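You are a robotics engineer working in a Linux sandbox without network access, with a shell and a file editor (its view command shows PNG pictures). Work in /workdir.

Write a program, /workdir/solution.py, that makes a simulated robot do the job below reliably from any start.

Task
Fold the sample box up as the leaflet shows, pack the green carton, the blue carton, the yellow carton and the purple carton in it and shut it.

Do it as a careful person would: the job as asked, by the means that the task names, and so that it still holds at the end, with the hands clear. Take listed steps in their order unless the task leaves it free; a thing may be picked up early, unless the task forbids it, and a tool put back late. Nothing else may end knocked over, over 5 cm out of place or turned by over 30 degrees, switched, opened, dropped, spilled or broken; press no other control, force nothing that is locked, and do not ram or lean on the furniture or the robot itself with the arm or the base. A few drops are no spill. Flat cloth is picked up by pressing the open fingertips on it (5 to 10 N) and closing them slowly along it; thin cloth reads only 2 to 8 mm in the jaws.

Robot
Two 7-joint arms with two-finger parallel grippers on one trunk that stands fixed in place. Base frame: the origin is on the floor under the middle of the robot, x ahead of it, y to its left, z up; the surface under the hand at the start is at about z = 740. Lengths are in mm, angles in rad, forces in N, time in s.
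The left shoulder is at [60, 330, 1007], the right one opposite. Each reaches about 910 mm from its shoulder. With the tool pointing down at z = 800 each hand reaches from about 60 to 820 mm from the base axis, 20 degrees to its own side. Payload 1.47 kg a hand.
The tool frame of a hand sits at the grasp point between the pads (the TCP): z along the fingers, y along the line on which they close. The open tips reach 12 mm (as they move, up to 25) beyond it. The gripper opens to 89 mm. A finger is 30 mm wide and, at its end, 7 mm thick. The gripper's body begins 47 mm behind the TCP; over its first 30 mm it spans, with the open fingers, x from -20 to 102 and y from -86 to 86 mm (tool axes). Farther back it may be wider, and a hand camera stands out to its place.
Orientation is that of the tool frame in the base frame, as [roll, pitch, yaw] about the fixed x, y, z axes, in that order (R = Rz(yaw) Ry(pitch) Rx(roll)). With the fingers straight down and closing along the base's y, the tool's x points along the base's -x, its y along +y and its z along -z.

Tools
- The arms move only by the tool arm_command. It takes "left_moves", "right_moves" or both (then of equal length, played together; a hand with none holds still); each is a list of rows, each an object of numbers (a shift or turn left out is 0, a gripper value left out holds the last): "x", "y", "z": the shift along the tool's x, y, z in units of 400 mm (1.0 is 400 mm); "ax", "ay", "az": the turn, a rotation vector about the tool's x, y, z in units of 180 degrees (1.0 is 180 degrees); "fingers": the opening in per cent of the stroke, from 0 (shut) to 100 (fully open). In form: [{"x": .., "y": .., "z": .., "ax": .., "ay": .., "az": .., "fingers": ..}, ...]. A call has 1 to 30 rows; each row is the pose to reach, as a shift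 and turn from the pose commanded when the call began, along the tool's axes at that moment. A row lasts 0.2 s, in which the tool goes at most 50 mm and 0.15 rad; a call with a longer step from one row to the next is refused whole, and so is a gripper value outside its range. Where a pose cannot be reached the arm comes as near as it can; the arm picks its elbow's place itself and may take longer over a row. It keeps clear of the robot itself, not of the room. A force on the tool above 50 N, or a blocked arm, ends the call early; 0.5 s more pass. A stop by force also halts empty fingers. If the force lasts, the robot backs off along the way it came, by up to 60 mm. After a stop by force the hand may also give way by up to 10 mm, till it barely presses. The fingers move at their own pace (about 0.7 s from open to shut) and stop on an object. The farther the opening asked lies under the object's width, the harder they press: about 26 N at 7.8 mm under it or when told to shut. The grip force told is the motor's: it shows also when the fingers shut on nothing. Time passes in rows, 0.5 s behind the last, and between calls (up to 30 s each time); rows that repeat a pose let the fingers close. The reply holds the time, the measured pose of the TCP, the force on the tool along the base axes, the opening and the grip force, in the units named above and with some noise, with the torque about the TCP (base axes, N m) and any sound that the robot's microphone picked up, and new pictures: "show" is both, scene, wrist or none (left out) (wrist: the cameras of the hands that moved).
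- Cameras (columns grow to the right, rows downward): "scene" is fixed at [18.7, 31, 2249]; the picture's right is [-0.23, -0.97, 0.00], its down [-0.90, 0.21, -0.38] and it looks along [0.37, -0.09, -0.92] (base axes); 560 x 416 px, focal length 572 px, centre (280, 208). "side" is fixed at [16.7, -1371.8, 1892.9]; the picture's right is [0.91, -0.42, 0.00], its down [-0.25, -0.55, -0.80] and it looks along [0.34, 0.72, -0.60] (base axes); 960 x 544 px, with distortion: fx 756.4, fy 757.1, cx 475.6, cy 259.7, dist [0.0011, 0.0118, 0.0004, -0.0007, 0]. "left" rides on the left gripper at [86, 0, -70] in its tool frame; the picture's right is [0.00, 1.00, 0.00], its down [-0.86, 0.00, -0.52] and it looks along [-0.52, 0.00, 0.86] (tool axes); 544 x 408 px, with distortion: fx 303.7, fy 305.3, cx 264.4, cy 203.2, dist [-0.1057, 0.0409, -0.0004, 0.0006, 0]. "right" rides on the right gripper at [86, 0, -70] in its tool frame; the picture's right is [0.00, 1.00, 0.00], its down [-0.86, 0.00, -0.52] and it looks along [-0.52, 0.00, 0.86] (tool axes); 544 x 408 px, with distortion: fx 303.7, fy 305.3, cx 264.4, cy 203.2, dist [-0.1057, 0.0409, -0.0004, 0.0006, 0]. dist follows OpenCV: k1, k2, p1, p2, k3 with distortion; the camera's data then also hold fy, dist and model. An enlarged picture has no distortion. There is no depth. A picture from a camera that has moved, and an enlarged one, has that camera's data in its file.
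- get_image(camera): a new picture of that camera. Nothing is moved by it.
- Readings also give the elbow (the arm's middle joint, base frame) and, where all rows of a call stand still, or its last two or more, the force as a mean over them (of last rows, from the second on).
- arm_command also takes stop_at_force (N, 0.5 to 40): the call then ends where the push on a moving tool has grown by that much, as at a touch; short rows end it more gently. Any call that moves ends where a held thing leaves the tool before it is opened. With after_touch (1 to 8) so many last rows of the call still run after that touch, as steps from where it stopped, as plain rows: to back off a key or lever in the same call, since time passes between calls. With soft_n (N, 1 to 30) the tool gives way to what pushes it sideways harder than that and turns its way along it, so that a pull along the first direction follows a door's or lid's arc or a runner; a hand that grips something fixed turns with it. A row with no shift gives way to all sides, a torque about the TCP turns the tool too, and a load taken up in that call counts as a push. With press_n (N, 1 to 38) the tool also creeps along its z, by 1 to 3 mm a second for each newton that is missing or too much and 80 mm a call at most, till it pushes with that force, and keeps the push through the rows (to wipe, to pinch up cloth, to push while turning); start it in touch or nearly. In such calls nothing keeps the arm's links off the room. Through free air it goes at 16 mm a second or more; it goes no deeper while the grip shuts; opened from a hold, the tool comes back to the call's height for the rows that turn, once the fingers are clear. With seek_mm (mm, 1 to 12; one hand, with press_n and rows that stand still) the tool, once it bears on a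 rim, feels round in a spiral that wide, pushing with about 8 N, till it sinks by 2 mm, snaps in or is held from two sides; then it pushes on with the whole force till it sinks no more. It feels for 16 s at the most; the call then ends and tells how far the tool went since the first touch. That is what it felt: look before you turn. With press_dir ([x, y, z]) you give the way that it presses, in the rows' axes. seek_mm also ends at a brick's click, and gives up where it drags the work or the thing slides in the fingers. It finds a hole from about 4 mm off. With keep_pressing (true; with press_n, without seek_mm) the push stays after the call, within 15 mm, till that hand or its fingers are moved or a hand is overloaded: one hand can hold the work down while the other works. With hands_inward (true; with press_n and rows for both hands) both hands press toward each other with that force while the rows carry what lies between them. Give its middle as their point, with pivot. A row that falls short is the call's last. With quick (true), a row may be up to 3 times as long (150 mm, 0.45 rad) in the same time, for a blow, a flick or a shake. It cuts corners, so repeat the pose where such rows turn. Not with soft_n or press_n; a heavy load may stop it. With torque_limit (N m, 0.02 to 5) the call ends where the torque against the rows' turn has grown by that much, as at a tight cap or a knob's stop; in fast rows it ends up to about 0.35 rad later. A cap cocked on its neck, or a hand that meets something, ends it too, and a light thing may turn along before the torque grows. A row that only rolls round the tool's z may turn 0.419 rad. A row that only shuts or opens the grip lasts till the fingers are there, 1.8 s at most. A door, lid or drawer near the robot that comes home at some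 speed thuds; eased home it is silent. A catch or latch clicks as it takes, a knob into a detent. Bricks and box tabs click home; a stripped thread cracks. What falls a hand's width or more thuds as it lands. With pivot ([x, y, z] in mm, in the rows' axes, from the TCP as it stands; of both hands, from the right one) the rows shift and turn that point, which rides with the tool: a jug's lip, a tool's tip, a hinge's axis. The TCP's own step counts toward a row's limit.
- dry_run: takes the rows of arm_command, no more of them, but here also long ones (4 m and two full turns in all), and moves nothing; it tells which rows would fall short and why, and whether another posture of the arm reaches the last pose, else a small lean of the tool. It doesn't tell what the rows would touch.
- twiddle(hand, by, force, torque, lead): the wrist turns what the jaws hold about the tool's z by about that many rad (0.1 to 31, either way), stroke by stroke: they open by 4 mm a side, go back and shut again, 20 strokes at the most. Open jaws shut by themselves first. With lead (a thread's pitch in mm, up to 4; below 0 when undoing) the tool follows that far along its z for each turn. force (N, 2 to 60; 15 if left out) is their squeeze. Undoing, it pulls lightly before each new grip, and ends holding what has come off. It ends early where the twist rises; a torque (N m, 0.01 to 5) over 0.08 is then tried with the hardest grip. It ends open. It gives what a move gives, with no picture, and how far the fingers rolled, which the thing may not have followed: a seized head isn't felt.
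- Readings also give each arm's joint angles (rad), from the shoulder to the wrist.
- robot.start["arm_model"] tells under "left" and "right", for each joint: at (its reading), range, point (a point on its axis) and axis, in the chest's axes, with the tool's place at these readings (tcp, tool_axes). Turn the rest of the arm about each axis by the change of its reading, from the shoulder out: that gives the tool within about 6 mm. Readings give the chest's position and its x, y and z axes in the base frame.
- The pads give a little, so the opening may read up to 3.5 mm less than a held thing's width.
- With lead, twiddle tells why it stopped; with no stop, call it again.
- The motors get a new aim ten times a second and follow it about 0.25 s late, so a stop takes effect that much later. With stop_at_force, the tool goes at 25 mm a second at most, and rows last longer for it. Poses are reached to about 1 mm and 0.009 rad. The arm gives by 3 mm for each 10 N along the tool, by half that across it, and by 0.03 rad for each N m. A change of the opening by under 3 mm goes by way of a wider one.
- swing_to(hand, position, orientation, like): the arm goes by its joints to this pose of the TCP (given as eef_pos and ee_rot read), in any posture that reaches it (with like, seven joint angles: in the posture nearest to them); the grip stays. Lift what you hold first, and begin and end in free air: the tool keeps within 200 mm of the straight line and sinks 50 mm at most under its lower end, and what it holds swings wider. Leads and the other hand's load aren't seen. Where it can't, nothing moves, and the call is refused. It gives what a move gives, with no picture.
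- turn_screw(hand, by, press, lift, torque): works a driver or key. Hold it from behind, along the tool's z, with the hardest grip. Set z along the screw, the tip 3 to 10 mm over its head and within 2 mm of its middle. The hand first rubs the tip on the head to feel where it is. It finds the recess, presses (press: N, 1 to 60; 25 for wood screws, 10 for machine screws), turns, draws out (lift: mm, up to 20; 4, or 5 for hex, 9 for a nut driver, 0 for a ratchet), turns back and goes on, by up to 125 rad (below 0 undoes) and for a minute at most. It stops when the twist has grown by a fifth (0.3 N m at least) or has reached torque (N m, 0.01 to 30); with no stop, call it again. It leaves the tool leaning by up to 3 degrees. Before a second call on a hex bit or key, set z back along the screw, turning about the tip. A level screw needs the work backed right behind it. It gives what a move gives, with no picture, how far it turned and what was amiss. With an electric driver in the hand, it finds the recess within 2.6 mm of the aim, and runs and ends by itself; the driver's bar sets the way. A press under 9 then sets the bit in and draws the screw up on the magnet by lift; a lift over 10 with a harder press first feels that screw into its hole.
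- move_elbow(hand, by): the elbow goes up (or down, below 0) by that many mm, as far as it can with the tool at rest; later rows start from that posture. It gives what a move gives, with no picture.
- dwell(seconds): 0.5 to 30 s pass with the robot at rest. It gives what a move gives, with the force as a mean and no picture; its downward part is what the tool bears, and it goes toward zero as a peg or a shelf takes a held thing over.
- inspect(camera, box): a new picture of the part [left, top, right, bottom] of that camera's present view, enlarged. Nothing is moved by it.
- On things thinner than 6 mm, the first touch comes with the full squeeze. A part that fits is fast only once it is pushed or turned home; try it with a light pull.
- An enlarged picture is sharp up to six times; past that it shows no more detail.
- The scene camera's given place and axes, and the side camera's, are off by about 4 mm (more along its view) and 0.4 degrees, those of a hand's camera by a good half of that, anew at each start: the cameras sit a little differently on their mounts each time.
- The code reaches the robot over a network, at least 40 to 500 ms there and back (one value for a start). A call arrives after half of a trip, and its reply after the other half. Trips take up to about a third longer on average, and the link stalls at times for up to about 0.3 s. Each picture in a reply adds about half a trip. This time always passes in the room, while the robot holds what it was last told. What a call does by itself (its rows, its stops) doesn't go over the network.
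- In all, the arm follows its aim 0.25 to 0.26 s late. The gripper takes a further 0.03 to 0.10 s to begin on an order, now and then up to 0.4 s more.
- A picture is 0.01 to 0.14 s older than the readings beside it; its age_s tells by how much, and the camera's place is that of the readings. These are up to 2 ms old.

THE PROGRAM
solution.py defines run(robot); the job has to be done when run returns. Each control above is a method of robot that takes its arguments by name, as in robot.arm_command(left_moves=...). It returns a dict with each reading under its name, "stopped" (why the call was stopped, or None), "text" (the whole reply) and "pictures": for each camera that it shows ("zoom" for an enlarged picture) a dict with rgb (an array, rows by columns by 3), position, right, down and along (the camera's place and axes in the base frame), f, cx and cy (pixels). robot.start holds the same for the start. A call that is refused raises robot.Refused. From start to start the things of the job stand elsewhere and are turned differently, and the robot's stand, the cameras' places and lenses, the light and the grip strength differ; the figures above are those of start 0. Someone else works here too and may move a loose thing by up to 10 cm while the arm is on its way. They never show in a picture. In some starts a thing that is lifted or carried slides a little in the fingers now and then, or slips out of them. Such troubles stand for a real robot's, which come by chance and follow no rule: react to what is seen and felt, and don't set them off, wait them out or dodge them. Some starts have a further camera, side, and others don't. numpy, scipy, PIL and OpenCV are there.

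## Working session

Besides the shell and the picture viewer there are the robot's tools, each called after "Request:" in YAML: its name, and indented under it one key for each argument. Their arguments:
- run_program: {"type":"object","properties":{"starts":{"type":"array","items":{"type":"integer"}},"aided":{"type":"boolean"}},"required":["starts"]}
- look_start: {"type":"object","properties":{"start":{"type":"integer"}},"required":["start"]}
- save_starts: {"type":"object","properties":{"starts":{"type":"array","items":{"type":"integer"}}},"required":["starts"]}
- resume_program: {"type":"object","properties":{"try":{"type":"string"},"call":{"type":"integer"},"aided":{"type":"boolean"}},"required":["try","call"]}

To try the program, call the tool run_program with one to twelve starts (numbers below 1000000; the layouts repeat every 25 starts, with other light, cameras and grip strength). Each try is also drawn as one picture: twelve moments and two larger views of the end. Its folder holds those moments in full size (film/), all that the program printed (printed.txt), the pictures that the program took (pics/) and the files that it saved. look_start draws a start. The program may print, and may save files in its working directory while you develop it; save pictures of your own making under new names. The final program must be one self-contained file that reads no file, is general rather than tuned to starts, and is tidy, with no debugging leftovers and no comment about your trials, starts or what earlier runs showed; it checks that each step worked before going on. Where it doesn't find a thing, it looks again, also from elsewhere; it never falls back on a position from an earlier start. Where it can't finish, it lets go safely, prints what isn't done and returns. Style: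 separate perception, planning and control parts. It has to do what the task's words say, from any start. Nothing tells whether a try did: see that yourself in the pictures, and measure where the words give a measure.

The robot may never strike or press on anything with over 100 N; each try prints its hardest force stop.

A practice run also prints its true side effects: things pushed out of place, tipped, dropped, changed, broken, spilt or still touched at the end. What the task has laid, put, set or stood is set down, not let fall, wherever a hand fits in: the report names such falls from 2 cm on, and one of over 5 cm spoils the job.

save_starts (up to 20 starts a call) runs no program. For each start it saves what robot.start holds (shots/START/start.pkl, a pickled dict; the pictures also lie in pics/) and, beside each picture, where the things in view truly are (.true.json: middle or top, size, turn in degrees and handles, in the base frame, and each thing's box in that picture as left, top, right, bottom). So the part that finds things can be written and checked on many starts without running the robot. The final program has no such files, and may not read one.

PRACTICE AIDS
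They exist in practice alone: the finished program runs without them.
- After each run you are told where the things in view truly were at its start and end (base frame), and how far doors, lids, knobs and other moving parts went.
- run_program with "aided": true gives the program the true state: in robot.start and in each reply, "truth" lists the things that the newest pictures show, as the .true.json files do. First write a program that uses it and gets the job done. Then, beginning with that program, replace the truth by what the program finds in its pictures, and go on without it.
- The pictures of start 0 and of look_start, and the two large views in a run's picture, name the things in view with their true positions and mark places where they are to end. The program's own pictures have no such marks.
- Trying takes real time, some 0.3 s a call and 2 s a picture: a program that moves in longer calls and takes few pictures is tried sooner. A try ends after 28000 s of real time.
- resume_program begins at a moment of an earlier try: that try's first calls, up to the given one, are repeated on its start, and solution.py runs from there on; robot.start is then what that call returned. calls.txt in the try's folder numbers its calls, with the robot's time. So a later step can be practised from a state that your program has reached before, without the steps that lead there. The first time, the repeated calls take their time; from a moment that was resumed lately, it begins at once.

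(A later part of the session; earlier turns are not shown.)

Request:
run_program:
  starts: [1,2,5,6,10,11,12,14,16,17,20,22]
  aided: true

```text
start 1: the program ran to its end; ended at 637 s after 282 calls; force stops 0; side effects: none; picture: runs/048_start1/film.png
truly, at the start (base frame, mm): sample box middle [497.0, -16.0, 742.0], turned -104.0 degrees; green carton middle [589.0, 359.0, 750.0], turned 60.0 degrees; sample box inside top [499.0, -16.0, 743.0], turned -104.0 degrees; blue carton middle [499.0, 359.0, 750.0], turned -24.0 degrees; yellow carton middle [444.0, -201.0, 750.0], turned -6.0 degrees; purple carton middle [636.0, -271.0, 750.0], turned 81.0 degrees; sample box left front ear middle [452.0, 123.0, 742.0], turned to -0.0 degrees (shut 90.0, open 0.0); sample box left side middle [527.0, 105.0, 742.0], turned to -0.0 degrees (shut 90.0, open 0.0); sample box left back ear middle [600.0, 86.0, 742.0], turned to 0.0 degrees (shut 90.0, open 0.0); sample box right side middle [467.0, -136.0, 742.0], turned to -0.0 degrees (shut 90.0, open 0.0); sample box right front ear middle [393.0, -118.0, 742.0], turned to -0.0 degrees (shut 90.0, open 0.0); sample box wall top middle [402.0, 8.0, 742.0], turned to 0.0 degrees (shut 90.0, open 0.0); sample box inner wall middle [382.0, 12.0, 742.0], turned to 0.0 degrees (shut 90.0, open 0.0); sample box front wall middle [422.0, 3.0, 742.0], turned to -0.0 degrees (shut 90.0, open 0.0); sample box right back ear middle [541.0, -154.0, 742.0], turned to 0.0 degrees (shut 90.0, open 0.0); sample box left lid wing middle [670.0, 60.0, 742.0], turned to 0.0 degrees (shut 90.0, open 0.0)
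truly, at the end (base frame, mm): sample box middle [444.0, -18.0, 741.0], turned -92.0 degrees; green carton middle [473.0, 28.0, 753.0], turned -2.0 degrees; sample box inside top [445.0, -18.0, 743.0], turned -92.0 degrees; blue carton middle [425.0, 30.0, 753.0], turned -1.0 degrees; yellow carton middle [471.0, -66.0, 753.0], turned -2.0 degrees; purple carton middle [423.0, -64.0, 753.0], turned -2.0 degrees; green plug middle [477.0, -482.0, 746.0], turned 177.0 degrees; black plug middle [514.0, -482.0, 746.0], turned 177.0 degrees; blue plug middle [551.0, -494.0, 746.0], turned 177.0 degrees; red plug middle [440.0, -506.0, 746.0], turned 177.0 degrees; white plug middle [403.0, -494.0, 746.0], turned 177.0 degrees; sample box right side middle [440.0, -124.0, 759.0], turned to 90.7 degrees (shut 90.0, open 0.0); sample box right lid wing middle [445.0, -118.0, 764.0], turned to 99.3 degrees (shut 90.0, open 0.0); sample box right back ear middle [496.0, -106.0, 759.0], turned to 90.1 degrees (shut 90.0, open 0.0); sample box left side middle [447.0, 88.0, 759.0], turned to 90.1 degrees (shut 90.0, open 0.0); sample box left lid wing middle [452.0, 81.0, 764.0], turned to 100.7 degrees (shut 90.0, open 0.0)
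truly, parts that move: sample box left front ear turns from 90 (shut) to 0 (open) degrees: -0 at the start, -75.8 to 171 on the way, 89.4 at the end; sample box left side turns from 90 (shut) to 0 (open) degrees: -0 at the start, -0 to 159.5 on the way, 90.1 at the end; sample box left back ear turns from 90 (shut) to 0 (open) degrees: 0 at the start, -75.7 to 171.2 on the way, 89.2 at the end; sample box right side turns from 90 (shut) to 0 (open) degrees: -0 at the start, -0 to 159.4 on the way, 90.7 at the end; sample box right front ear turns from 90 (shut) to 0 (open) degrees: -0 at the start, -75.5 to 172 on the way, 89.4 at the end; sample box wall top turns from 90 (shut) to 0 (open) degrees: 0 at the start, 0 to 98.4 on the way, 88.8 at the end; sample box inner wall turns from 90 (shut) to 0 (open) degrees: 0 at the start, -0.6 to 110.9 on the way, 90.1 at the end; sample box front wall turns from 90 (shut) to 0 (open) degrees: -0 at the start, -0 to 90.9 on the way, 89.1 at the end
The box is folded, packed and shut.

start 2: the program ran to its end; ended at 763 s after 312 calls; force stops 0; side effects: none; picture: runs/048_start2/film.png
truly, at the start (base frame, mm): sample box middle [499.0, 14.0, 742.0], turned -168.0 degrees; green carton middle [355.0, 225.0, 750.0], turned -40.0 degrees; sample box inside top [500.0, 12.0, 743.0], turned -168.0 degrees; blue carton middle [450.0, 253.0, 750.0], turned -64.0 degrees; yellow carton middle [604.0, -256.0, 750.0], turned -156.0 degrees; purple carton middle [437.0, -400.0, 750.0], turned -165.0 degrees; sample box lid flap middle [544.0, -197.0, 742.0], turned to -0.0 degrees (shut 90.0, open 0.0); sample box lid middle [530.0, -131.0, 742.0], turned to 0.0 degrees (shut 90.0, open 0.0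); sample box right front ear middle [362.0, 64.0, 742.0], turned to -0.0 degrees (shut 90.0, open 0.0); sample box left lid wing middle [642.0, -110.0, 742.0], turned to 0.0 degrees (shut 90.0, open 0.0); sample box right lid wing middle [418.0, -157.0, 742.0], turned to 0.0 degrees (shut 90.0, open 0.0); sample box inner wall middle [475.0, 129.0, 742.0], turned to 0.0 degrees (shut 90.0, open 0.0); sample box wall top middle [479.0, 109.0, 742.0], turned to 0.0 degrees (shut 90.0, open 0.0); sample box front wall middle [483.0, 89.0, 742.0], turned to -0.0 degrees (shut 90.0, open 0.0); yellow plug middle [488.0, -556.0, 746.0], turned 177.0 degrees; blue plug middle [451.0, -544.0, 746.0], turned 177.0 degrees
truly, at the end (base frame, mm): sample box middle [362.0, -20.0, 741.0], turned -92.0 degrees; green carton middle [391.0, 25.0, 753.0], turned -2.0 degrees; sample box inside top [363.0, -20.0, 743.0], turned -92.0 degrees; blue carton middle [345.0, 26.0, 753.0], turned 178.0 degrees; yellow carton middle [390.0, -69.0, 753.0], turned 178.0 degrees; purple carton middle [338.0, -67.0, 753.0], turned 178.0 degrees; black plug middle [414.0, -532.0, 746.0], turned 177.0 degrees; blue plug middle [451.0, -544.0, 746.0], turned 177.0 degrees; sample box right back ear middle [412.0, -108.0, 759.0], turned to 93.5 degrees (shut 90.0, open 0.0); yellow plug middle [488.0, -556.0, 746.0], turned 177.0 degrees; sample box right lid wing middle [362.0, -119.0, 765.0], turned to 101.8 degrees (shut 90.0, open 0.0); sample box right side middle [357.0, -126.0, 759.0], turned to 90.2 degrees (shut 90.0, open 0.0); green plug middle [377.0, -532.0, 746.0], turned 177.0 degrees; sample box left side middle [366.0, 87.0, 759.0], turned to 90.3 degrees (shut 90.0, open 0.0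); sample box left lid wing middle [370.0, 80.0, 765.0], turned to 100.7 degrees (shut 90.0, open 0.0); sample box left back ear middle [421.0, 64.0, 759.0], turned to 89.2 degrees (shut 90.0, open 0.0)
truly, parts that move: sample box lid flap turns from 90 (shut) to 0 (open) degrees: -0 at the start, -8 to 115.9 on the way, 85.6 at the end; sample box lid turns from 90 (shut) to 0 (open) degrees: 0 at the start, -0.2 to 93.2 on the way, 93.2 at the end; sample box right front ear turns from 90 (shut) to 0 (open) degrees: -0 at the start, -78.2 to 171.9 on the way, 89.4 at the end; sample box left lid wing turns from 90 (shut) to 0 (open) degrees: 0 at the start, 0 to 170.8 on the way, 100.7 at the end; sample box right lid wing turns from 90 (shut) to 0 (open) degrees: 0 at the start, 0 to 172 on the way, 101.8 at the end; sample box inner wall turns from 90 (shut) to 0 (open) degrees: 0 at the start, 0 to 110.9 on the way, 89.2 at the end; sample box wall top turns from 90 (shut) to 0 (open) degrees: 0 at the start, -0.1 to 98.5 on the way, 89.7 at the end; sample box front wall turns from 90 (shut) to 0 (open) degrees: -0 at the start, -0.1 to 91.8 on the way, 89.1 at the end
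 setback the carton is not in the fingers
retry pack purple 1 t 649.0
The box is folded, packed and shut.

start 5: the program ran to its end; ended at 699 s after 306 calls; force stops 0; side effects: none; picture: runs/048_start5/film.png
truly, at the start (base frame, mm): sample box middle [640.0, 69.0, 742.0], turned 125.0 degrees; green carton middle [774.0, 256.0, 750.0], turned -131.0 degrees; sample box inside top [639.0, 68.0, 743.0], turned 125.0 degrees; blue carton middle [490.0, 219.0, 750.0], turned -8.0 degrees; yellow carton middle [615.0, -331.0, 750.0], turned 86.0 degrees; purple carton middle [719.0, -234.0, 750.0], turned 11.0 degrees; sample box right back ear middle [507.0, 128.0, 742.0], turned to 0.0 degrees (shut 90.0, open 0.0); sample box right lid wing middle [451.0, 78.0, 742.0], turned to 0.0 degrees (shut 90.0, open 0.0); sample box right side middle [569.0, 171.0, 742.0], turned to -0.0 degrees (shut 90.0, open 0.0); red plug middle [490.0, -506.0, 746.0], turned 177.0 degrees; white plug middle [453.0, -494.0, 746.0], turned 177.0 degrees; sample box lid middle [518.0, -15.0, 742.0], turned to 0.0 degrees (shut 90.0, open 0.0); sample box back wall middle [577.0, 25.0, 742.0], turned to -0.0 degrees (shut 90.0, open 0.0); green plug middle [527.0, -482.0, 746.0], turned 177.0 degrees; sample box right front ear middle [633.0, 215.0, 742.0], turned to -0.0 degrees (shut 90.0, open 0.0); sample box lid flap middle [463.0, -54.0, 742.0], turned to -0.0 degrees (shut 90.0, open 0.0)
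truly, at the end (base frame, mm): sample box middle [476.0, -19.0, 741.0], turned -94.0 degrees; green carton middle [506.0, 27.0, 753.0], turned 176.0 degrees; sample box inside top [478.0, -19.0, 743.0], turned -94.0 degrees; blue carton middle [460.0, 29.0, 753.0], turned 176.0 degrees; yellow carton middle [497.0, -68.0, 753.0], turned -5.0 degrees; purple carton middle [450.0, -65.0, 753.0], turned -5.0 degrees; green plug middle [527.0, -482.0, 746.0], turned 177.0 degrees; white plug middle [453.0, -494.0, 746.0], turned 177.0 degrees; red plug middle [490.0, -506.0, 746.0], turned 177.0 degrees; sample box right side middle [468.0, -125.0, 759.0], turned to 90.2 degrees (shut 90.0, open 0.0); sample box right lid wing middle [474.0, -119.0, 764.0], turned to 98.3 degrees (shut 90.0, open 0.0); sample box right back ear middle [525.0, -109.0, 759.0], turned to 90.7 degrees (shut 90.0, open 0.0); sample box right front ear middle [414.0, -100.0, 759.0], turned to 89.4 degrees (shut 90.0, open 0.0); sample box left side middle [484.0, 87.0, 759.0], turned to 90.1 degrees (shut 90.0, open 0.0); sample box left lid wing middle [488.0, 81.0, 764.0], turned to 93.9 degrees (shut 90.0, open 0.0); sample box left front ear middle [426.0, 70.0, 759.0], turned to 89.4 degrees (shut 90.0, open 0.0)
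truly, parts that move: sample box right back ear turns from 90 (shut) to 0 (open) degrees: 0 at the start, -75.9 to 171.1 on the way, 90.7 at the end; sample box right lid wing turns from 90 (shut) to 0 (open) degrees: 0 at the start, 0 to 166.9 on the way, 98.3 at the end; sample box right side turns from 90 (shut) to 0 (open) degrees: -0 at the start, -0.1 to 159.5 on the way, 90.2 at the end; sample box lid turns from 90 (shut) to 0 (open) degrees: 0 at the start, -0.9 to 93.5 on the way, 93.5 at the end; sample box back wall turns from 90 (shut) to 0 (open) degrees: -0 at the start, -0 to 90.7 on the way, 86.3 at the end; sample box right front ear turns from 90 (shut) to 0 (open) degrees: -0 at the start, -76 to 172 on the way, 89.4 at the end; sample box lid flap turns from 90 (shut) to 0 (open) degrees: -0 at the start, -7.8 to 109 on the way, 85.3 at the end; sample box left lid wing turns from 90 (shut) to 0 (open) degrees: 0 at the start, 0 to 160 on the way, 93.9 at the end
retry fold_back  1 t 363.2
The box is folded, packed and shut.

start 6: the program ran to its end; ended at 790 s after 303 calls; force stops 0; side effects: none; picture: runs/048_start6/film.png
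truly, at the start (base frame, mm): sample box middle [509.0, 2.0, 742.0], turned 87.0 degrees; green carton middle [382.0, 224.0, 750.0], turned 72.0 degrees; sample box inside top [508.0, 2.0, 743.0], turned 87.0 degrees; blue carton middle [493.0, 257.0, 750.0], turned -120.0 degrees; yellow carton middle [569.0, -295.0, 750.0], turned 54.0 degrees; purple carton middle [478.0, -194.0, 750.0], turned -120.0 degrees; sample box right back ear middle [440.0, 130.0, 742.0], turned to 0.0 degrees (shut 90.0, open 0.0); sample box left lid wing middle [353.0, -104.0, 742.0], turned to 0.0 degrees (shut 90.0, open 0.0); sample box right lid wing middle [365.0, 125.0, 742.0], turned to 0.0 degrees (shut 90.0, open 0.0); sample box left back ear middle [427.0, -117.0, 742.0], turned to 0.0 degrees (shut 90.0, open 0.0); sample box right side middle [516.0, 126.0, 742.0], turned to -0.0 degrees (shut 90.0, open 0.0); sample box left side middle [503.0, -122.0, 742.0], turned to -0.0 degrees (shut 90.0, open 0.0); sample box lid middle [361.0, 10.0, 742.0], turned to 0.0 degrees (shut 90.0, open 0.0); sample box back wall middle [433.0, 7.0, 742.0], turned to -0.0 degrees (shut 90.0, open 0.0); sample box right front ear middle [593.0, 122.0, 742.0], turned to -0.0 degrees (shut 90.0, open 0.0); sample box lid flap middle [294.0, 14.0, 742.0], turned to -0.0 degrees (shut 90.0, open 0.0)
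truly, at the end (base frame, mm): sample box middle [398.0, -17.0, 741.0], turned -93.0 degrees; green carton middle [425.0, 31.0, 753.0], turned -2.0 degrees; sample box inside top [400.0, -17.0, 743.0], turned -93.0 degrees; blue carton middle [379.0, 34.0, 753.0], turned 178.0 degrees; yellow carton middle [422.0, -65.0, 753.0], turned -3.0 degrees; purple carton middle [379.0, -62.0, 753.0], turned 178.0 degrees; black plug middle [464.0, -482.0, 746.0], turned 177.0 degrees; blue plug middle [501.0, -494.0, 746.0], turned 177.0 degrees; green plug middle [427.0, -482.0, 746.0], turned 177.0 degrees; yellow plug middle [538.0, -506.0, 746.0], turned 177.0 degrees; red plug middle [390.0, -506.0, 746.0], turned 177.0 degrees; white plug middle [353.0, -494.0, 746.0], turned 177.0 degrees; sample box right side middle [393.0, -123.0, 759.0], turned to 91.8 degrees (shut 90.0, open 0.0); sample box right lid wing middle [399.0, -116.0, 764.0], turned to 101.7 degrees (shut 90.0, open 0.0); sample box right back ear middle [449.0, -105.0, 758.0], turned to 92.3 degrees (shut 90.0, open 0.0); sample box left side middle [403.0, 90.0, 759.0], turned to 90.1 degrees (shut 90.0, open 0.0)
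truly, parts that move: sample box right back ear turns from 90 (shut) to 0 (open) degrees: 0 at the start, -78.3 to 171.5 on the way, 92.3 at the end; sample box left lid wing turns from 90 (shut) to 0 (open) degrees: 0 at the start, 0 to 166.4 on the way, 98.4 at the end; sample box right lid wing turns from 90 (shut) to 0 (open) degrees: 0 at the start, 0 to 172 on the way, 101.7 at the end; sample box left back ear turns from 90 (shut) to 0 (open) degrees: 0 at the start, -72.6 to 172 on the way, 91.9 at the end; sample box right side turns from 90 (shut) to 0 (open) degrees: -0 at the start, -0 to 160.3 on the way, 91.8 at the end; sample box left side turns from 90 (shut) to 0 (open) degrees: -0 at the start, -0 to 158.5 on the way, 90.1 at the end; sample box lid turns from 90 (shut) to 0 (open) degrees: 0 at the start, -0.2 to 94.2 on the way, 94.2 at the end; sample box back wall turns from 90 (shut) to 0 (open) degrees: -0 at the start, -0 to 90.8 on the way, 86.4 at the end
retry fold_side right 1 t 191.7
The box is folded, packed and shut.

start 10: the program ran to its end; ended at 419 s after 165 calls; force stops 0; side effects: none; picture: runs/048_start10/film.png
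truly, at the start (base frame, mm): sample box middle [545.0, -47.0, 742.0], turned -74.0 degrees; green carton middle [560.0, 207.0, 750.0], turned 161.0 degrees; sample box inside top [546.0, -46.0, 743.0], turned -74.0 degrees; blue carton middle [579.0, 323.0, 750.0], turned 61.0 degrees; yellow carton middle [533.0, -317.0, 750.0], turned -98.0 degrees; purple carton middle [627.0, -213.0, 750.0], turned 114.0 degrees; sample box right front ear middle [506.0, -187.0, 742.0], turned to -0.0 degrees (shut 90.0, open 0.0); sample box inner wall middle [432.0, -80.0, 742.0], turned to 0.0 degrees (shut 90.0, open 0.0); sample box wall top middle [451.0, -74.0, 742.0], turned to 0.0 degrees (shut 90.0, open 0.0); sample box front wall middle [471.0, -68.0, 742.0], turned to -0.0 degrees (shut 90.0, open 0.0); sample box right side middle [580.0, -166.0, 742.0], turned to -0.0 degrees (shut 90.0, open 0.0); sample box left side middle [510.0, 72.0, 742.0], turned to -0.0 degrees (shut 90.0, open 0.0); sample box left front ear middle [436.0, 50.0, 742.0], turned to -0.0 degrees (shut 90.0, open 0.0); sample box right back ear middle [653.0, -144.0, 742.0], turned to 0.0 degrees (shut 90.0, open 0.0); sample box left back ear middle [583.0, 94.0, 742.0], turned to 0.0 degrees (shut 90.0, open 0.0); sample box back wall middle [618.0, -25.0, 742.0], turned to -0.0 degrees (shut 90.0, open 0.0)
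truly, at the end (base frame, mm): sample box middle [449.0, -23.0, 741.0], turned -93.0 degrees; green carton middle [539.0, 230.0, 750.0], turned 90.0 degrees; sample box inside top [451.0, -23.0, 743.0], turned -93.0 degrees; blue carton middle [579.0, 323.0, 750.0], turned 61.0 degrees; yellow carton middle [533.0, -317.0, 750.0], turned -98.0 degrees; purple carton middle [639.0, -252.0, 750.0], turned 90.0 degrees; green plug middle [477.0, -482.0, 746.0], turned 177.0 degrees; black plug middle [514.0, -482.0, 746.0], turned 177.0 degrees; blue plug middle [551.0, -494.0, 746.0], turned 177.0 degrees; red plug middle [440.0, -506.0, 746.0], turned 177.0 degrees; sample box right lid wing middle [588.0, -146.0, 768.0], turned to 0.5 degrees (shut 90.0, open 0.0); white plug middle [403.0, -494.0, 746.0], turned 177.0 degrees; sample box right side middle [443.0, -129.0, 759.0], turned to 91.0 degrees (shut 90.0, open 0.0); yellow plug middle [588.0, -506.0, 746.0], turned 177.0 degrees; sample box right back ear middle [499.0, -112.0, 758.0], turned to 92.2 degrees (shut 90.0, open 0.0); sample box right front ear middle [388.0, -105.0, 758.0], turned to 89.4 degrees (shut 90.0, open 0.0)
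truly, parts that move: sample box right front ear turns from 90 (shut) to 0 (open) degrees: -0 at the start, -75.6 to 172 on the way, 89.4 at the end; sample box inner wall turns from 90 (shut) to 0 (open) degrees: 0 at the start, 0 to 111.3 on the way, 90.3 at the end; sample box wall top turns from 90 (shut) to 0 (open) degrees: 0 at the start, 0 to 98.7 on the way, 88.5 at the end; sample box front wall turns from 90 (shut) to 0 (open) degrees: -0 at the start, -0 to 92 on the way, 89.1 at the end; sample box right side turns from 90 (shut) to 0 (open) degrees: -0 at the start, -0 to 159.4 on the way, 91 at the end; sample box left side turns from 90 (shut) to 0 (open) degrees: -0 at the start, -0 to 159.8 on the way, 91.9 at the end; sample box left front ear turns from 90 (shut) to 0 (open) degrees: -0 at the start, -77 to 172 on the way, 89.4 at the end; sample box right back ear turns from 90 (shut) to 0 (open) degrees: 0 at the start, -75.6 to 172 on the way, 92.2 at the end
retry fold_back  1 t 370.4
retry fold_back  2 t 389.6
Could not fold the back wall up: it was not seen to work.
Not done: fold the back wall up; fold the flap; fold the right wing; fold the left wing; pack the green carton; pack the blue carton; pack the yellow carton; pack the purple carton; shut the lid.

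start 11: the program ran to its end; ended at 622 s after 263 calls; force stops 0; side effects: none; picture: runs/048_start11/film.png
truly, at the start (base frame, mm): sample box middle [469.0, 33.0, 741.0], turned -87.0 degrees; green carton middle [609.0, 268.0, 750.0], turned 91.0 degrees; sample box inside top [471.0, 33.0, 743.0], turned -87.0 degrees; blue carton middle [501.0, 304.0, 750.0], turned -3.0 degrees; yellow carton middle [682.0, -224.0, 750.0], turned -24.0 degrees; purple carton middle [582.0, -298.0, 750.0], turned -108.0 degrees; sample box left side middle [463.0, 157.0, 741.0], turned to 0.0 degrees (shut 90.0, open 0.0); sample box left front ear middle [387.0, 153.0, 741.0], turned to 0.0 degrees (shut 90.0, open 0.0); sample box left back ear middle [539.0, 160.0, 741.0], turned to 0.0 degrees (shut 90.0, open 0.0); sample box front wall middle [392.0, 29.0, 741.0], turned to -0.0 degrees (shut 90.0, open 0.0); sample box wall top middle [372.0, 28.0, 741.0], turned to -0.0 degrees (shut 90.0, open 0.0); red plug middle [390.0, -506.0, 746.0], turned 177.0 degrees; sample box inner wall middle [351.0, 27.0, 741.0], turned to 0.0 degrees (shut 90.0, open 0.0); blue plug middle [501.0, -494.0, 746.0], turned 177.0 degrees; yellow plug middle [538.0, -506.0, 746.0], turned 177.0 degrees; black plug middle [464.0, -482.0, 746.0], turned 177.0 degrees
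truly, at the end (base frame, mm): sample box middle [400.0, -21.0, 741.0], turned -91.0 degrees; green carton middle [430.0, 24.0, 753.0], turned -1.0 degrees; sample box inside top [402.0, -21.0, 743.0], turned -91.0 degrees; blue carton middle [379.0, 24.0, 753.0], turned -1.0 degrees; yellow carton middle [428.0, -69.0, 753.0], turned 179.0 degrees; purple carton middle [378.0, -68.0, 753.0], turned 178.0 degrees; black plug middle [464.0, -482.0, 746.0], turned 177.0 degrees; blue plug middle [501.0, -494.0, 746.0], turned 177.0 degrees; green plug middle [427.0, -482.0, 746.0], turned 177.0 degrees; yellow plug middle [538.0, -506.0, 746.0], turned 177.0 degrees; red plug middle [390.0, -506.0, 746.0], turned 177.0 degrees; sample box right side middle [397.0, -127.0, 759.0], turned to 90.1 degrees (shut 90.0, open 0.0); sample box right lid wing middle [403.0, -121.0, 763.0], turned to 100.9 degrees (shut 90.0, open 0.0); sample box right back ear middle [453.0, -108.0, 759.0], turned to 90.6 degrees (shut 90.0, open 0.0); white plug middle [353.0, -494.0, 746.0], turned 177.0 degrees; sample box left side middle [402.0, 86.0, 759.0], turned to 90.0 degrees (shut 90.0, open 0.0)
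truly, parts that move: sample box left side turns from 90 (shut) to 0 (open) degrees: 0 at the start, 0 to 159.5 on the way, 90 at the end; sample box left front ear turns from 90 (shut) to 0 (open) degrees: 0 at the start, -75.9 to 169.7 on the way, 89.4 at the end; sample box left back ear turns from 90 (shut) to 0 (open) degrees: 0 at the start, -75.8 to 170.5 on the way, 89.2 at the end; sample box front wall turns from 90 (shut) to 0 (open) degrees: -0 at the start, -0 to 91.9 on the way, 89.1 at the end; sample box wall top turns from 90 (shut) to 0 (open) degrees: -0 at the start, -0 to 98.3 on the way, 88.7 at the end; sample box inner wall turns from 90 (shut) to 0 (open) degrees: 0 at the start, -0.7 to 110.5 on the way, 90.1 at the end; sample box right front ear turns from 90 (shut) to 0 (open) degrees: 0 at the start, -77.3 to 170.8 on the way, 89.4 at the end; sample box right side turns from 90 (shut) to 0 (open) degrees: 0 at the start, 0 to 159.9 on the way, 90.1 at the end
The box is folded, packed and shut.

start 12: the program ran to its end; ended at 657 s after 292 calls; force stops 0; side effects: none; picture: runs/048_start12/film.png
truly, at the start (base frame, mm): sample box middle [598.0, 15.0, 742.0], turned -63.0 degrees; green carton middle [563.0, 297.0, 750.0], turned 41.0 degrees; sample box inside top [600.0, 16.0, 743.0], turned -63.0 degrees; blue carton middle [785.0, 309.0, 750.0], turned -59.0 degrees; yellow carton middle [578.0, -175.0, 752.0], turned 51.0 degrees; purple carton middle [621.0, -316.0, 750.0], turned 88.0 degrees; sample box inner wall middle [493.0, -39.0, 742.0], turned to -0.0 degrees (shut 90.0, open 0.0); sample box right front ear middle [586.0, -130.0, 741.0], turned to -0.0 degrees (shut 90.0,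 open 0.0); sample box wall top middle [511.0, -30.0, 742.0], turned to -0.0 degrees (shut 90.0, open 0.0); sample box front wall middle [530.0, -20.0, 742.0], turned to -0.0 degrees (shut 90.0, open 0.0); sample box left front ear middle [473.0, 90.0, 741.0], turned to 0.0 degrees (shut 90.0, open 0.0); sample box left side middle [541.0, 126.0, 741.0], turned to 0.0 degrees (shut 90.0, open 0.0); sample box right side middle [655.0, -95.0, 742.0], turned to -0.0 degrees (shut 90.0, open 0.0); sample box left back ear middle [609.0, 160.0, 741.0], turned to 0.0 degrees (shut 90.0, open 0.0); white plug middle [453.0, -494.0, 746.0], turned 177.0 degrees; green plug middle [527.0, -482.0, 746.0], turned 177.0 degrees
truly, at the end (base frame, mm): sample box middle [475.0, -18.0, 741.0], turned -92.0 degrees; green carton middle [504.0, 29.0, 753.0], turned -2.0 degrees; sample box inside top [476.0, -18.0, 743.0], turned -92.0 degrees; blue carton middle [457.0, 32.0, 753.0], turned -1.0 degrees; yellow carton middle [500.0, -63.0, 753.0], turned -2.0 degrees; purple carton middle [456.0, -63.0, 753.0], turned -2.0 degrees; green plug middle [527.0, -482.0, 746.0], turned 177.0 degrees; white plug middle [453.0, -494.0, 746.0], turned 177.0 degrees; red plug middle [490.0, -506.0, 746.0], turned 177.0 degrees; sample box right side middle [470.0, -124.0, 759.0], turned to 90.1 degrees (shut 90.0, open 0.0); sample box right lid wing middle [475.0, -118.0, 765.0], turned to 100.1 degrees (shut 90.0, open 0.0); blue plug middle [601.0, -494.0, 746.0], turned 177.0 degrees; sample box right back ear middle [527.0, -106.0, 759.0], turned to 90.6 degrees (shut 90.0, open 0.0); sample box left side middle [479.0, 89.0, 759.0], turned to 90.2 degrees (shut 90.0, open 0.0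); sample box right front ear middle [415.0, -101.0, 759.0], turned to 89.4 degrees (shut 90.0, open 0.0); yellow plug middle [638.0, -506.0, 746.0], turned 177.0 degrees
truly, parts that move: sample box inner wall turns from 90 (shut) to 0 (open) degrees: -0 at the start, -0.6 to 111.1 on the way, 92.2 at the end; sample box right front ear turns from 90 (shut) to 0 (open) degrees: -0 at the start, -75.8 to 170.4 on the way, 89.4 at the end; sample box wall top turns from 90 (shut) to 0 (open) degrees: -0 at the start, -0.9 to 98.5 on the way, 86.6 at the end; sample box front wall turns from 90 (shut) to 0 (open) degrees: -0 at the start, -0 to 91.9 on the way, 89.1 at the end; sample box left front ear turns from 90 (shut) to 0 (open) degrees: 0 at the start, -75.9 to 170.4 on the way, 89.4 at the end; sample box left side turns from 90 (shut) to 0 (open) degrees: 0 at the start, 0 to 159.5 on the way, 90.2 at the end; sample box right side turns from 90 (shut) to 0 (open) degrees: -0 at the start, -0 to 159.5 on the way, 90.1 at the end; sample box left back ear turns from 90 (shut) to 0 (open) degrees: 0 at the start, -75.9 to 172 on the way, 90.8 at the end
 setback the carton is not in the fingers
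retry pack green 1 t 468.5
The box is folded, packed and shut.

start 14: the program ran to its end; ended at 778 s after 343 calls; force stops 0; side effects: none; picture: runs/048_start14/film.png
truly, at the start (base frame, mm): sample box middle [503.0, 1.0, 742.0], turned 17.0 degrees; green carton middle [297.0, 118.0, 750.0], turned -18.0 degrees; sample box inside top [502.0, 3.0, 743.0], turned 17.0 degrees; blue carton middle [359.0, 295.0, 750.0], turned -152.0 degrees; yellow carton middle [551.0, -182.0, 750.0], turned -78.0 degrees; purple carton middle [383.0, -237.0, 750.0], turned -25.0 degrees; sample box lid flap middle [439.0, 207.0, 742.0], turned to -0.0 degrees (shut 90.0, open 0.0); sample box lid middle [459.0, 143.0, 742.0], turned to 0.0 degrees (shut 90.0, open 0.0); sample box right lid wing middle [568.0, 179.0, 742.0], turned to 0.0 degrees (shut 90.0, open 0.0); sample box back wall middle [480.0, 75.0, 742.0], turned to -0.0 degrees (shut 90.0, open 0.0); sample box right back ear middle [599.0, 110.0, 742.0], turned to 0.0 degrees (shut 90.0, open 0.0); sample box left lid wing middle [349.0, 111.0, 742.0], turned to 0.0 degrees (shut 90.0, open 0.0); sample box left back ear middle [362.0, 37.0, 742.0], turned to 0.0 degrees (shut 90.0, open 0.0); sample box right side middle [622.0, 38.0, 742.0], turned to -0.0 degrees (shut 90.0, open 0.0); sample box left front ear middle [407.0, -109.0, 742.0], turned to -0.0 degrees (shut 90.0, open 0.0); sample box inner wall middle [538.0, -111.0, 742.0], turned to 0.0 degrees (shut 90.0, open 0.0)
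truly, at the end (base frame, mm): sample box middle [357.0, -22.0, 741.0], turned -95.0 degrees; green carton middle [385.0, 23.0, 753.0], turned 176.0 degrees; sample box inside top [359.0, -22.0, 743.0], turned -95.0 degrees; blue carton middle [339.0, 26.0, 753.0], turned 176.0 degrees; yellow carton middle [381.0, -71.0, 753.0], turned 175.0 degrees; purple carton middle [336.0, -66.0, 753.0], turned 175.0 degrees; blue plug middle [451.0, -444.0, 746.0], turned 177.0 degrees; yellow plug middle [488.0, -456.0, 746.0], turned 177.0 degrees; black plug middle [414.0, -432.0, 746.0], turned 177.0 degrees; green plug middle [377.0, -432.0, 746.0], turned 177.0 degrees; red plug middle [340.0, -456.0, 746.0], turned 177.0 degrees; white plug middle [303.0, -444.0, 746.0], turned 177.0 degrees; sample box right back ear middle [405.0, -112.0, 758.0], turned to 91.3 degrees (shut 90.0, open 0.0); sample box right lid wing middle [354.0, -122.0, 764.0], turned to 101.4 degrees (shut 90.0, open 0.0); sample box right side middle [349.0, -128.0, 759.0], turned to 92.2 degrees (shut 90.0, open 0.0); sample box left side middle [365.0, 84.0, 759.0], turned to 90.2 degrees (shut 90.0, open 0.0)
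truly, parts that move: sample box lid flap turns from 90 (shut) to 0 (open) degrees: -0 at the start, -12.1 to 117.7 on the way, 84.9 at the end; sample box lid turns from 90 (shut) to 0 (open) degrees: 0 at the start, -0.1 to 94 on the way, 94 at the end; sample box right lid wing turns from 90 (shut) to 0 (open) degrees: 0 at the start, 0 to 171.7 on the way, 101.4 at the end; sample box back wall turns from 90 (shut) to 0 (open) degrees: -0 at the start, -0 to 90.6 on the way, 86.4 at the end; sample box right back ear turns from 90 (shut) to 0 (open) degrees: 0 at the start, -76.5 to 172 on the way, 91.3 at the end; sample box left lid wing turns from 90 (shut) to 0 (open) degrees: 0 at the start, 0 to 167 on the way, 98.6 at the end; sample box left back ear turns from 90 (shut) to 0 (open) degrees: 0 at the start, -76.2 to 171.6 on the way, 89.2 at the end; sample box right side turns from 90 (shut) to 0 (open) degrees: -0 at the start, -0 to 159.7 on the way, 92.2 at the end
retry fold_ears right 1 t 304.1
 setback the carton is not in the fingers
retry pack green 1 t 558.0
 setback the fingers came down on something
retry pack blue 1 t 601.5
The box is folded, packed and shut.

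start 16: the program ran to its end; ended at 661 s after 289 calls; force stops 0; side effects: none; picture: runs/048_start16/film.png
truly, at the start (base frame, mm): sample box middle [479.0, -120.0, 741.0], turned -55.0 degrees; green carton middle [387.0, 188.0, 750.0], turned 95.0 degrees; sample box inside top [480.0, -119.0, 743.0], turned -55.0 degrees; blue carton middle [503.0, 171.0, 750.0], turned -22.0 degrees; yellow carton middle [570.0, -396.0, 750.0], turned 98.0 degrees; purple carton middle [563.0, -309.0, 750.0], turned -22.0 degrees; sample box left back ear middle [471.0, 25.0, 741.0], turned to 0.0 degrees (shut 90.0, open 0.0); sample box left lid wing middle [537.0, 60.0, 741.0], turned to 0.0 degrees (shut 90.0, open 0.0); sample box left side middle [408.0, -18.0, 741.0], turned to 0.0 degrees (shut 90.0, open 0.0); sample box right front ear middle [487.0, -265.0, 741.0], turned to 0.0 degrees (shut 90.0, open 0.0); sample box back wall middle [542.0, -76.0, 741.0], turned to -0.0 degrees (shut 90.0, open 0.0); sample box left front ear middle [345.0, -62.0, 741.0], turned to 0.0 degrees (shut 90.0, open 0.0); sample box lid middle [601.0, -35.0, 741.0], turned to -0.0 degrees (shut 90.0, open 0.0); sample box lid flap middle [656.0, 3.0, 741.0], turned to 0.0 degrees (shut 90.0, open 0.0); sample box right side middle [550.0, -222.0, 741.0], turned to 0.0 degrees (shut 90.0, open 0.0); sample box front wall middle [416.0, -164.0, 741.0], turned to -0.0 degrees (shut 90.0, open 0.0)
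truly, at the end (base frame, mm): sample box middle [401.0, -21.0, 741.0], turned -93.0 degrees; green carton middle [430.0, 24.0, 753.0], turned -3.0 degrees; sample box inside top [402.0, -21.0, 743.0], turned -93.0 degrees; blue carton middle [385.0, 27.0, 753.0], turned 177.0 degrees; yellow carton middle [426.0, -70.0, 753.0], turned -3.0 degrees; purple carton middle [379.0, -67.0, 753.0], turned -3.0 degrees; sample box right back ear middle [451.0, -110.0, 759.0], turned to 91.1 degrees (shut 90.0, open 0.0); sample box right side middle [395.0, -127.0, 759.0], turned to 90.1 degrees (shut 90.0, open 0.0); sample box right lid wing middle [400.0, -121.0, 764.0], turned to 100.3 degrees (shut 90.0, open 0.0); sample box left side middle [406.0, 85.0, 759.0], turned to 90.1 degrees (shut 90.0, open 0.0); sample box left lid wing middle [411.0, 78.0, 764.0], turned to 100.0 degrees (shut 90.0, open 0.0); black plug middle [464.0, -582.0, 746.0], turned 177.0 degrees; sample box left back ear middle [461.0, 62.0, 759.0], turned to 89.2 degrees (shut 90.0, open 0.0); sample box right front ear middle [340.0, -103.0, 759.0], turned to 89.4 degrees (shut 90.0, open 0.0); green plug middle [427.0, -582.0, 746.0], turned 177.0 degrees; sample box left front ear middle [349.0, 67.0, 759.0], turned to 89.4 degrees (shut 90.0, open 0.0)
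truly, parts that move: sample box left back ear turns from 90 (shut) to 0 (open) degrees: 0 at the start, -76.9 to 169 on the way, 89.2 at the end; sample box left lid wing turns from 90 (shut) to 0 (open) degrees: 0 at the start, 0 to 170.2 on the way, 100 at the end; sample box left side turns from 90 (shut) to 0 (open) degrees: 0 at the start, -0.1 to 159.8 on the way, 90.1 at the end; sample box right front ear turns from 90 (shut) to 0 (open) degrees: 0 at the start, -76.4 to 172 on the way, 89.4 at the end; sample box back wall turns from 90 (shut) to 0 (open) degrees: -0 at the start, -0 to 90.8 on the way, 86.4 at the end; sample box left front ear turns from 90 (shut) to 0 (open) degrees: 0 at the start, -77 to 169.9 on the way, 89.4 at the end; sample box lid turns from 90 (shut) to 0 (open) degrees: -0 at the start, -0.2 to 94.1 on the way, 94.1 at the end; sample box lid flap turns from 90 (shut) to 0 (open) degrees: 0 at the start, -7.6 to 112.8 on the way, 84.8 at the end
The box is folded, packed and shut.

start 17: the program ran to its end; ended at 867 s after 380 calls; force stops 0; side effects: none; picture: runs/048_start17/film.png
truly, at the start (base frame, mm): sample box middle [469.0, -56.0, 742.0], turned -154.0 degrees; green carton middle [437.0, 207.0, 750.0], turned 157.0 degrees; sample box inside top [469.0, -58.0, 743.0], turned -154.0 degrees; blue carton middle [610.0, 133.0, 750.0], turned -146.0 degrees; yellow carton middle [620.0, -317.0, 750.0], turned -130.0 degrees; purple carton middle [656.0, 7.0, 750.0], turned 36.0 degrees; sample box right back ear middle [391.0, -179.0, 742.0], turned to 0.0 degrees (shut 90.0, open 0.0); sample box right lid wing middle [432.0, -242.0, 742.0], turned to 0.0 degrees (shut 90.0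, open 0.0); sample box left front ear middle [546.0, 67.0, 742.0], turned to -0.0 degrees (shut 90.0, open 0.0); sample box back wall middle [503.0, -125.0, 742.0], turned to -0.0 degrees (shut 90.0, open 0.0); sample box right side middle [357.0, -111.0, 742.0], turned to -0.0 degrees (shut 90.0, open 0.0); sample box lid middle [534.0, -189.0, 742.0], turned to 0.0 degrees (shut 90.0, open 0.0); sample box lid flap middle [564.0, -250.0, 742.0], turned to -0.0 degrees (shut 90.0, open 0.0); sample box right front ear middle [323.0, -42.0, 742.0], turned to -0.0 degrees (shut 90.0, open 0.0); sample box left side middle [580.0, -2.0, 742.0], turned to -0.0 degrees (shut 90.0, open 0.0); sample box front wall middle [435.0, 12.0, 742.0], turned to -0.0 degrees (shut 90.0, open 0.0)
truly, at the end (base frame, mm): sample box middle [316.0, -55.0, 741.0], turned -45.0 degrees; green carton middle [302.0, 0.0, 753.0], turned 44.0 degrees; sample box inside top [317.0, -54.0, 743.0], turned -45.0 degrees; blue carton middle [271.0, -35.0, 753.0], turned -136.0 degrees; yellow carton middle [369.0, -70.0, 753.0], turned -135.0 degrees; purple carton middle [337.0, -105.0, 753.0], turned 45.0 degrees; sample box right side middle [391.0, -131.0, 759.0], turned to 90.2 degrees (shut 90.0, open 0.0); sample box right lid wing middle [389.0, -123.0, 764.0], turned to 100.3 degrees (shut 90.0, open 0.0); sample box right front ear middle [336.0, -155.0, 759.0], turned to 89.4 degrees (shut 90.0, open 0.0); sample box right back ear middle [416.0, -77.0, 759.0], turned to 90.7 degrees (shut 90.0, open 0.0); black plug middle [464.0, -582.0, 746.0], turned 177.0 degrees; green plug middle [427.0, -582.0, 746.0], turned 177.0 degrees; yellow plug middle [538.0, -606.0, 746.0], turned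 177.0 degrees; red plug middle [390.0, -606.0, 746.0], turned 177.0 degrees; white plug middle [353.0, -594.0, 746.0], turned 177.0 degrees; sample box wall top middle [276.0, -95.0, 776.0], turned to 93.0 degrees (shut 90.0, open 0.0)
truly, parts that move: sample box right back ear turns from 90 (shut) to 0 (open) degrees: 0 at the start, -76.6 to 172 on the way, 90.7 at the end; sample box right lid wing turns from 90 (shut) to 0 (open) degrees: 0 at the start, 0 to 170.1 on the way, 100.3 at the end; sample box left front ear turns from 90 (shut) to 0 (open) degrees: -0 at the start, -76 to 171.9 on the way, 89.4 at the end; sample box back wall turns from 90 (shut) to 0 (open) degrees: -0 at the start, -0 to 90.8 on the way, 86.4 at the end; sample box right side turns from 90 (shut) to 0 (open) degrees: -0 at the start, -0 to 159.7 on the way, 90.2 at the end; sample box lid turns from 90 (shut) to 0 (open) degrees: 0 at the start, -1.7 to 93.4 on the way, 93.4 at the end; sample box lid flap turns from 90 (shut) to 0 (open) degrees: -0 at the start, -0.5 to 119.3 on the way, 85.4 at the end; sample box right front ear turns from 90 (shut) to 0 (open) degrees: -0 at the start, -76.6 to 170.5 on the way, 89.4 at the end
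 setback the carton is not in the fingers
retry lay_out  1 t 34.1
retry fold_back  1 t 453.1
 setback stopped in row 10 (right hand): the held thing left the tool; the commanded pose is now the measured one
retry pack yellow 1 t 687.6
 setback the box is not where it was
retry pack purple 1 t 765.8
The box is folded, packed and shut.

start 20: the program ran to its end; ended at 805 s after 307 calls; force stops 0; side effects: none; picture: runs/048_start20/film.png
truly, at the start (base frame, mm): sample box middle [504.0, -45.0, 742.0], turned 56.0 degrees; green carton middle [655.0, 122.0, 750.0], turned 86.0 degrees; sample box inside top [503.0, -44.0, 743.0], turned 56.0 degrees; blue carton middle [480.0, 220.0, 750.0], turned -27.0 degrees; yellow carton middle [498.0, -388.0, 750.0], turned 92.0 degrees; purple carton middle [668.0, -326.0, 750.0], turned 54.0 degrees; sample box right lid wing middle [443.0, 134.0, 742.0], turned to 0.0 degrees (shut 90.0, open 0.0); sample box left front ear middle [499.0, -191.0, 742.0], turned to -0.0 degrees (shut 90.0, open 0.0); sample box right back ear middle [510.0, 100.0, 742.0], turned to 0.0 degrees (shut 90.0, open 0.0); sample box lid middle [381.0, 37.0, 742.0], turned to 0.0 degrees (shut 90.0, open 0.0); sample box lid flap middle [326.0, 75.0, 742.0], turned to -0.0 degrees (shut 90.0, open 0.0); sample box back wall middle [441.0, -2.0, 742.0], turned to -0.0 degrees (shut 90.0, open 0.0); sample box right side middle [574.0, 58.0, 742.0], turned to -0.0 degrees (shut 90.0, open 0.0); sample box inner wall middle [602.0, -111.0, 742.0], turned to 0.0 degrees (shut 90.0, open 0.0); sample box left side middle [435.0, -148.0, 742.0], turned to -0.0 degrees (shut 90.0, open 0.0); sample box wall top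 middle [585.0, -100.0, 742.0], turned to 0.0 degrees (shut 90.0, open 0.0)
truly, at the end (base frame, mm): sample box middle [402.0, -20.0, 741.0], turned -94.0 degrees; green carton middle [433.0, 24.0, 753.0], turned -4.0 degrees; sample box inside top [404.0, -20.0, 743.0], turned -94.0 degrees; blue carton middle [387.0, 26.0, 753.0], turned 176.0 degrees; yellow carton middle [426.0, -69.0, 753.0], turned -4.0 degrees; purple carton middle [380.0, -66.0, 753.0], turned -4.0 degrees; sample box right back ear middle [451.0, -109.0, 759.0], turned to 92.1 degrees (shut 90.0, open 0.0); sample box right side middle [395.0, -126.0, 759.0], turned to 90.4 degrees (shut 90.0, open 0.0); sample box right lid wing middle [401.0, -119.0, 763.0], turned to 101.4 degrees (shut 90.0, open 0.0); sample box left side middle [409.0, 86.0, 759.0], turned to 90.6 degrees (shut 90.0, open 0.0); sample box left lid wing middle [414.0, 79.0, 763.0], turned to 101.4 degrees (shut 90.0, open 0.0); black plug middle [464.0, -582.0, 746.0], turned 177.0 degrees; sample box left back ear middle [464.0, 63.0, 759.0], turned to 89.2 degrees (shut 90.0, open 0.0); green plug middle [427.0, -582.0, 746.0], turned 177.0 degrees; sample box right front ear middle [341.0, -101.0, 759.0], turned to 89.4 degrees (shut 90.0, open 0.0); blue plug middle [501.0, -594.0, 746.0], turned 177.0 degrees
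truly, parts that move: sample box right lid wing turns from 90 (shut) to 0 (open) degrees: 0 at the start, 0 to 171.4 on the way, 101.4 at the end; sample box left front ear turns from 90 (shut) to 0 (open) degrees: -0 at the start, -76.3 to 171.3 on the way, 89.4 at the end; sample box right back ear turns from 90 (shut) to 0 (open) degrees: 0 at the start, -78.8 to 172 on the way, 92.1 at the end; sample box lid turns from 90 (shut) to 0 (open) degrees: 0 at the start, -1.2 to 94.4 on the way, 94.4 at the end; sample box lid flap turns from 90 (shut) to 0 (open) degrees: -0 at the start, -0.6 to 113.9 on the way, 84.6 at the end; sample box back wall turns from 90 (shut) to 0 (open) degrees: -0 at the start, -0 to 90.9 on the way, 86.5 at the end; sample box right side turns from 90 (shut) to 0 (open) degrees: -0 at the start, -0 to 160.4 on the way, 90.4 at the end; sample box inner wall turns from 90 (shut) to 0 (open) degrees: 0 at the start, 0 to 110.4 on the way, 90.1 at the end
retry fold_back  1 t 424.4
The box is folded, packed and shut.

start 22: the program ran to its end; ended at 771 s after 361 calls; force stops 0; side effects: none; picture: runs/048_start22/film.png
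truly, at the start (base frame, mm): sample box middle [421.0, 94.0, 742.0], turned -75.0 degrees; green carton middle [387.0, 315.0, 750.0], turned 5.0 degrees; sample box inside top [423.0, 94.0, 743.0], turned -75.0 degrees; blue carton middle [470.0, 280.0, 750.0], turned 55.0 degrees; yellow carton middle [484.0, -247.0, 750.0], turned 114.0 degrees; purple carton middle [696.0, -115.0, 750.0], turned -73.0 degrees; sample box right side middle [455.0, -26.0, 742.0], turned to -0.0 degrees (shut 90.0, open 0.0); sample box right front ear middle [380.0, -46.0, 742.0], turned to -0.0 degrees (shut 90.0, open 0.0); sample box right back ear middle [528.0, -5.0, 742.0], turned to 0.0 degrees (shut 90.0, open 0.0); sample box right lid wing middle [597.0, 23.0, 742.0], turned to 0.0 degrees (shut 90.0, open 0.0); sample box front wall middle [347.0, 73.0, 742.0], turned to -0.0 degrees (shut 90.0, open 0.0); sample box back wall middle [495.0, 114.0, 742.0], turned to -0.0 degrees (shut 90.0, open 0.0); sample box wall top middle [327.0, 68.0, 742.0], turned to 0.0 degrees (shut 90.0, open 0.0); sample box inner wall middle [308.0, 62.0, 742.0], turned to 0.0 degrees (shut 90.0, open 0.0); sample box lid middle [564.0, 133.0, 742.0], turned to 0.0 degrees (shut 90.0, open 0.0); sample box left back ear middle [462.0, 233.0, 742.0], turned to 0.0 degrees (shut 90.0, open 0.0)
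truly, at the end (base frame, mm): sample box middle [335.0, 6.0, 741.0], turned -143.0 degrees; green carton middle [388.0, 12.0, 753.0], turned -51.0 degrees; sample box inside top [336.0, 5.0, 743.0], turned -143.0 degrees; blue carton middle [358.0, 49.0, 753.0], turned -53.0 degrees; yellow carton middle [314.0, -51.0, 753.0], turned -52.0 degrees; purple carton middle [286.0, -5.0, 753.0], turned 127.0 degrees; sample box left lid wing middle [448.0, 22.0, 821.0], turned to 101.4 degrees (shut 90.0, open 0.0); sample box left front ear middle [369.0, 102.0, 759.0], turned to 89.4 degrees (shut 90.0, open 0.0); sample box left side middle [420.0, 70.0, 759.0], turned to 90.8 degrees (shut 90.0, open 0.0); sample box lid flap middle [362.0, -29.0, 881.0], turned to 46.2 degrees (shut 90.0, open 0.0); black plug middle [464.0, -482.0, 746.0], turned 177.0 degrees; green plug middle [427.0, -482.0, 746.0], turned 177.0 degrees; blue plug middle [501.0, -494.0, 746.0], turned 177.0 degrees; sample box left back ear middle [438.0, 13.0, 758.0], turned to 88.6 degrees (shut 90.0, open 0.0); sample box wall top middle [301.0, 51.0, 776.0], turned to 91.2 degrees (shut 90.0, open 0.0); yellow plug middle [538.0, -506.0, 746.0], turned 177.0 degrees
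truly, parts that move: sample box right side turns from 90 (shut) to 0 (open) degrees: -0 at the start, -0.1 to 160 on the way, 90.5 at the end; sample box right front ear turns from 90 (shut) to 0 (open) degrees: -0 at the start, -77.4 to 172 on the way, 89.4 at the end; sample box right back ear turns from 90 (shut) to 0 (open) degrees: 0 at the start, -77.4 to 171.2 on the way, 88.3 at the end; sample box right lid wing turns from 90 (shut) to 0 (open) degrees: 0 at the start, 0 to 169 on the way, 99.7 at the end; sample box front wall turns from 90 (shut) to 0 (open) degrees: -0 at the start, -0 to 91.9 on the way, 89.1 at the end; sample box back wall turns from 90 (shut) to 0 (open) degrees: -0 at the start, -0 to 90.8 on the way, 52.5 at the end; sample box wall top turns from 90 (shut) to 0 (open) degrees: 0 at the start, -0.2 to 98.4 on the way, 91.2 at the end; sample box inner wall turns from 90 (shut) to 0 (open) degrees: 0 at the start, -0.8 to 109.2 on the way, 87.6 at the end
 setback the carton is not in the fingers
retry pack green 1 t 528.1
 setback the box is not where it was
retry pack purple 1 t 658.9
 setback a hand did not get where it was sent
retry shut  1 t 749.3
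 setback a hand did not get where it was sent
retry shut  2 t 762.5
 setback a hand did not get where it was sent
Could not shut the lid: a hand did not get where it was sent.
Not done: shut the lid.
```

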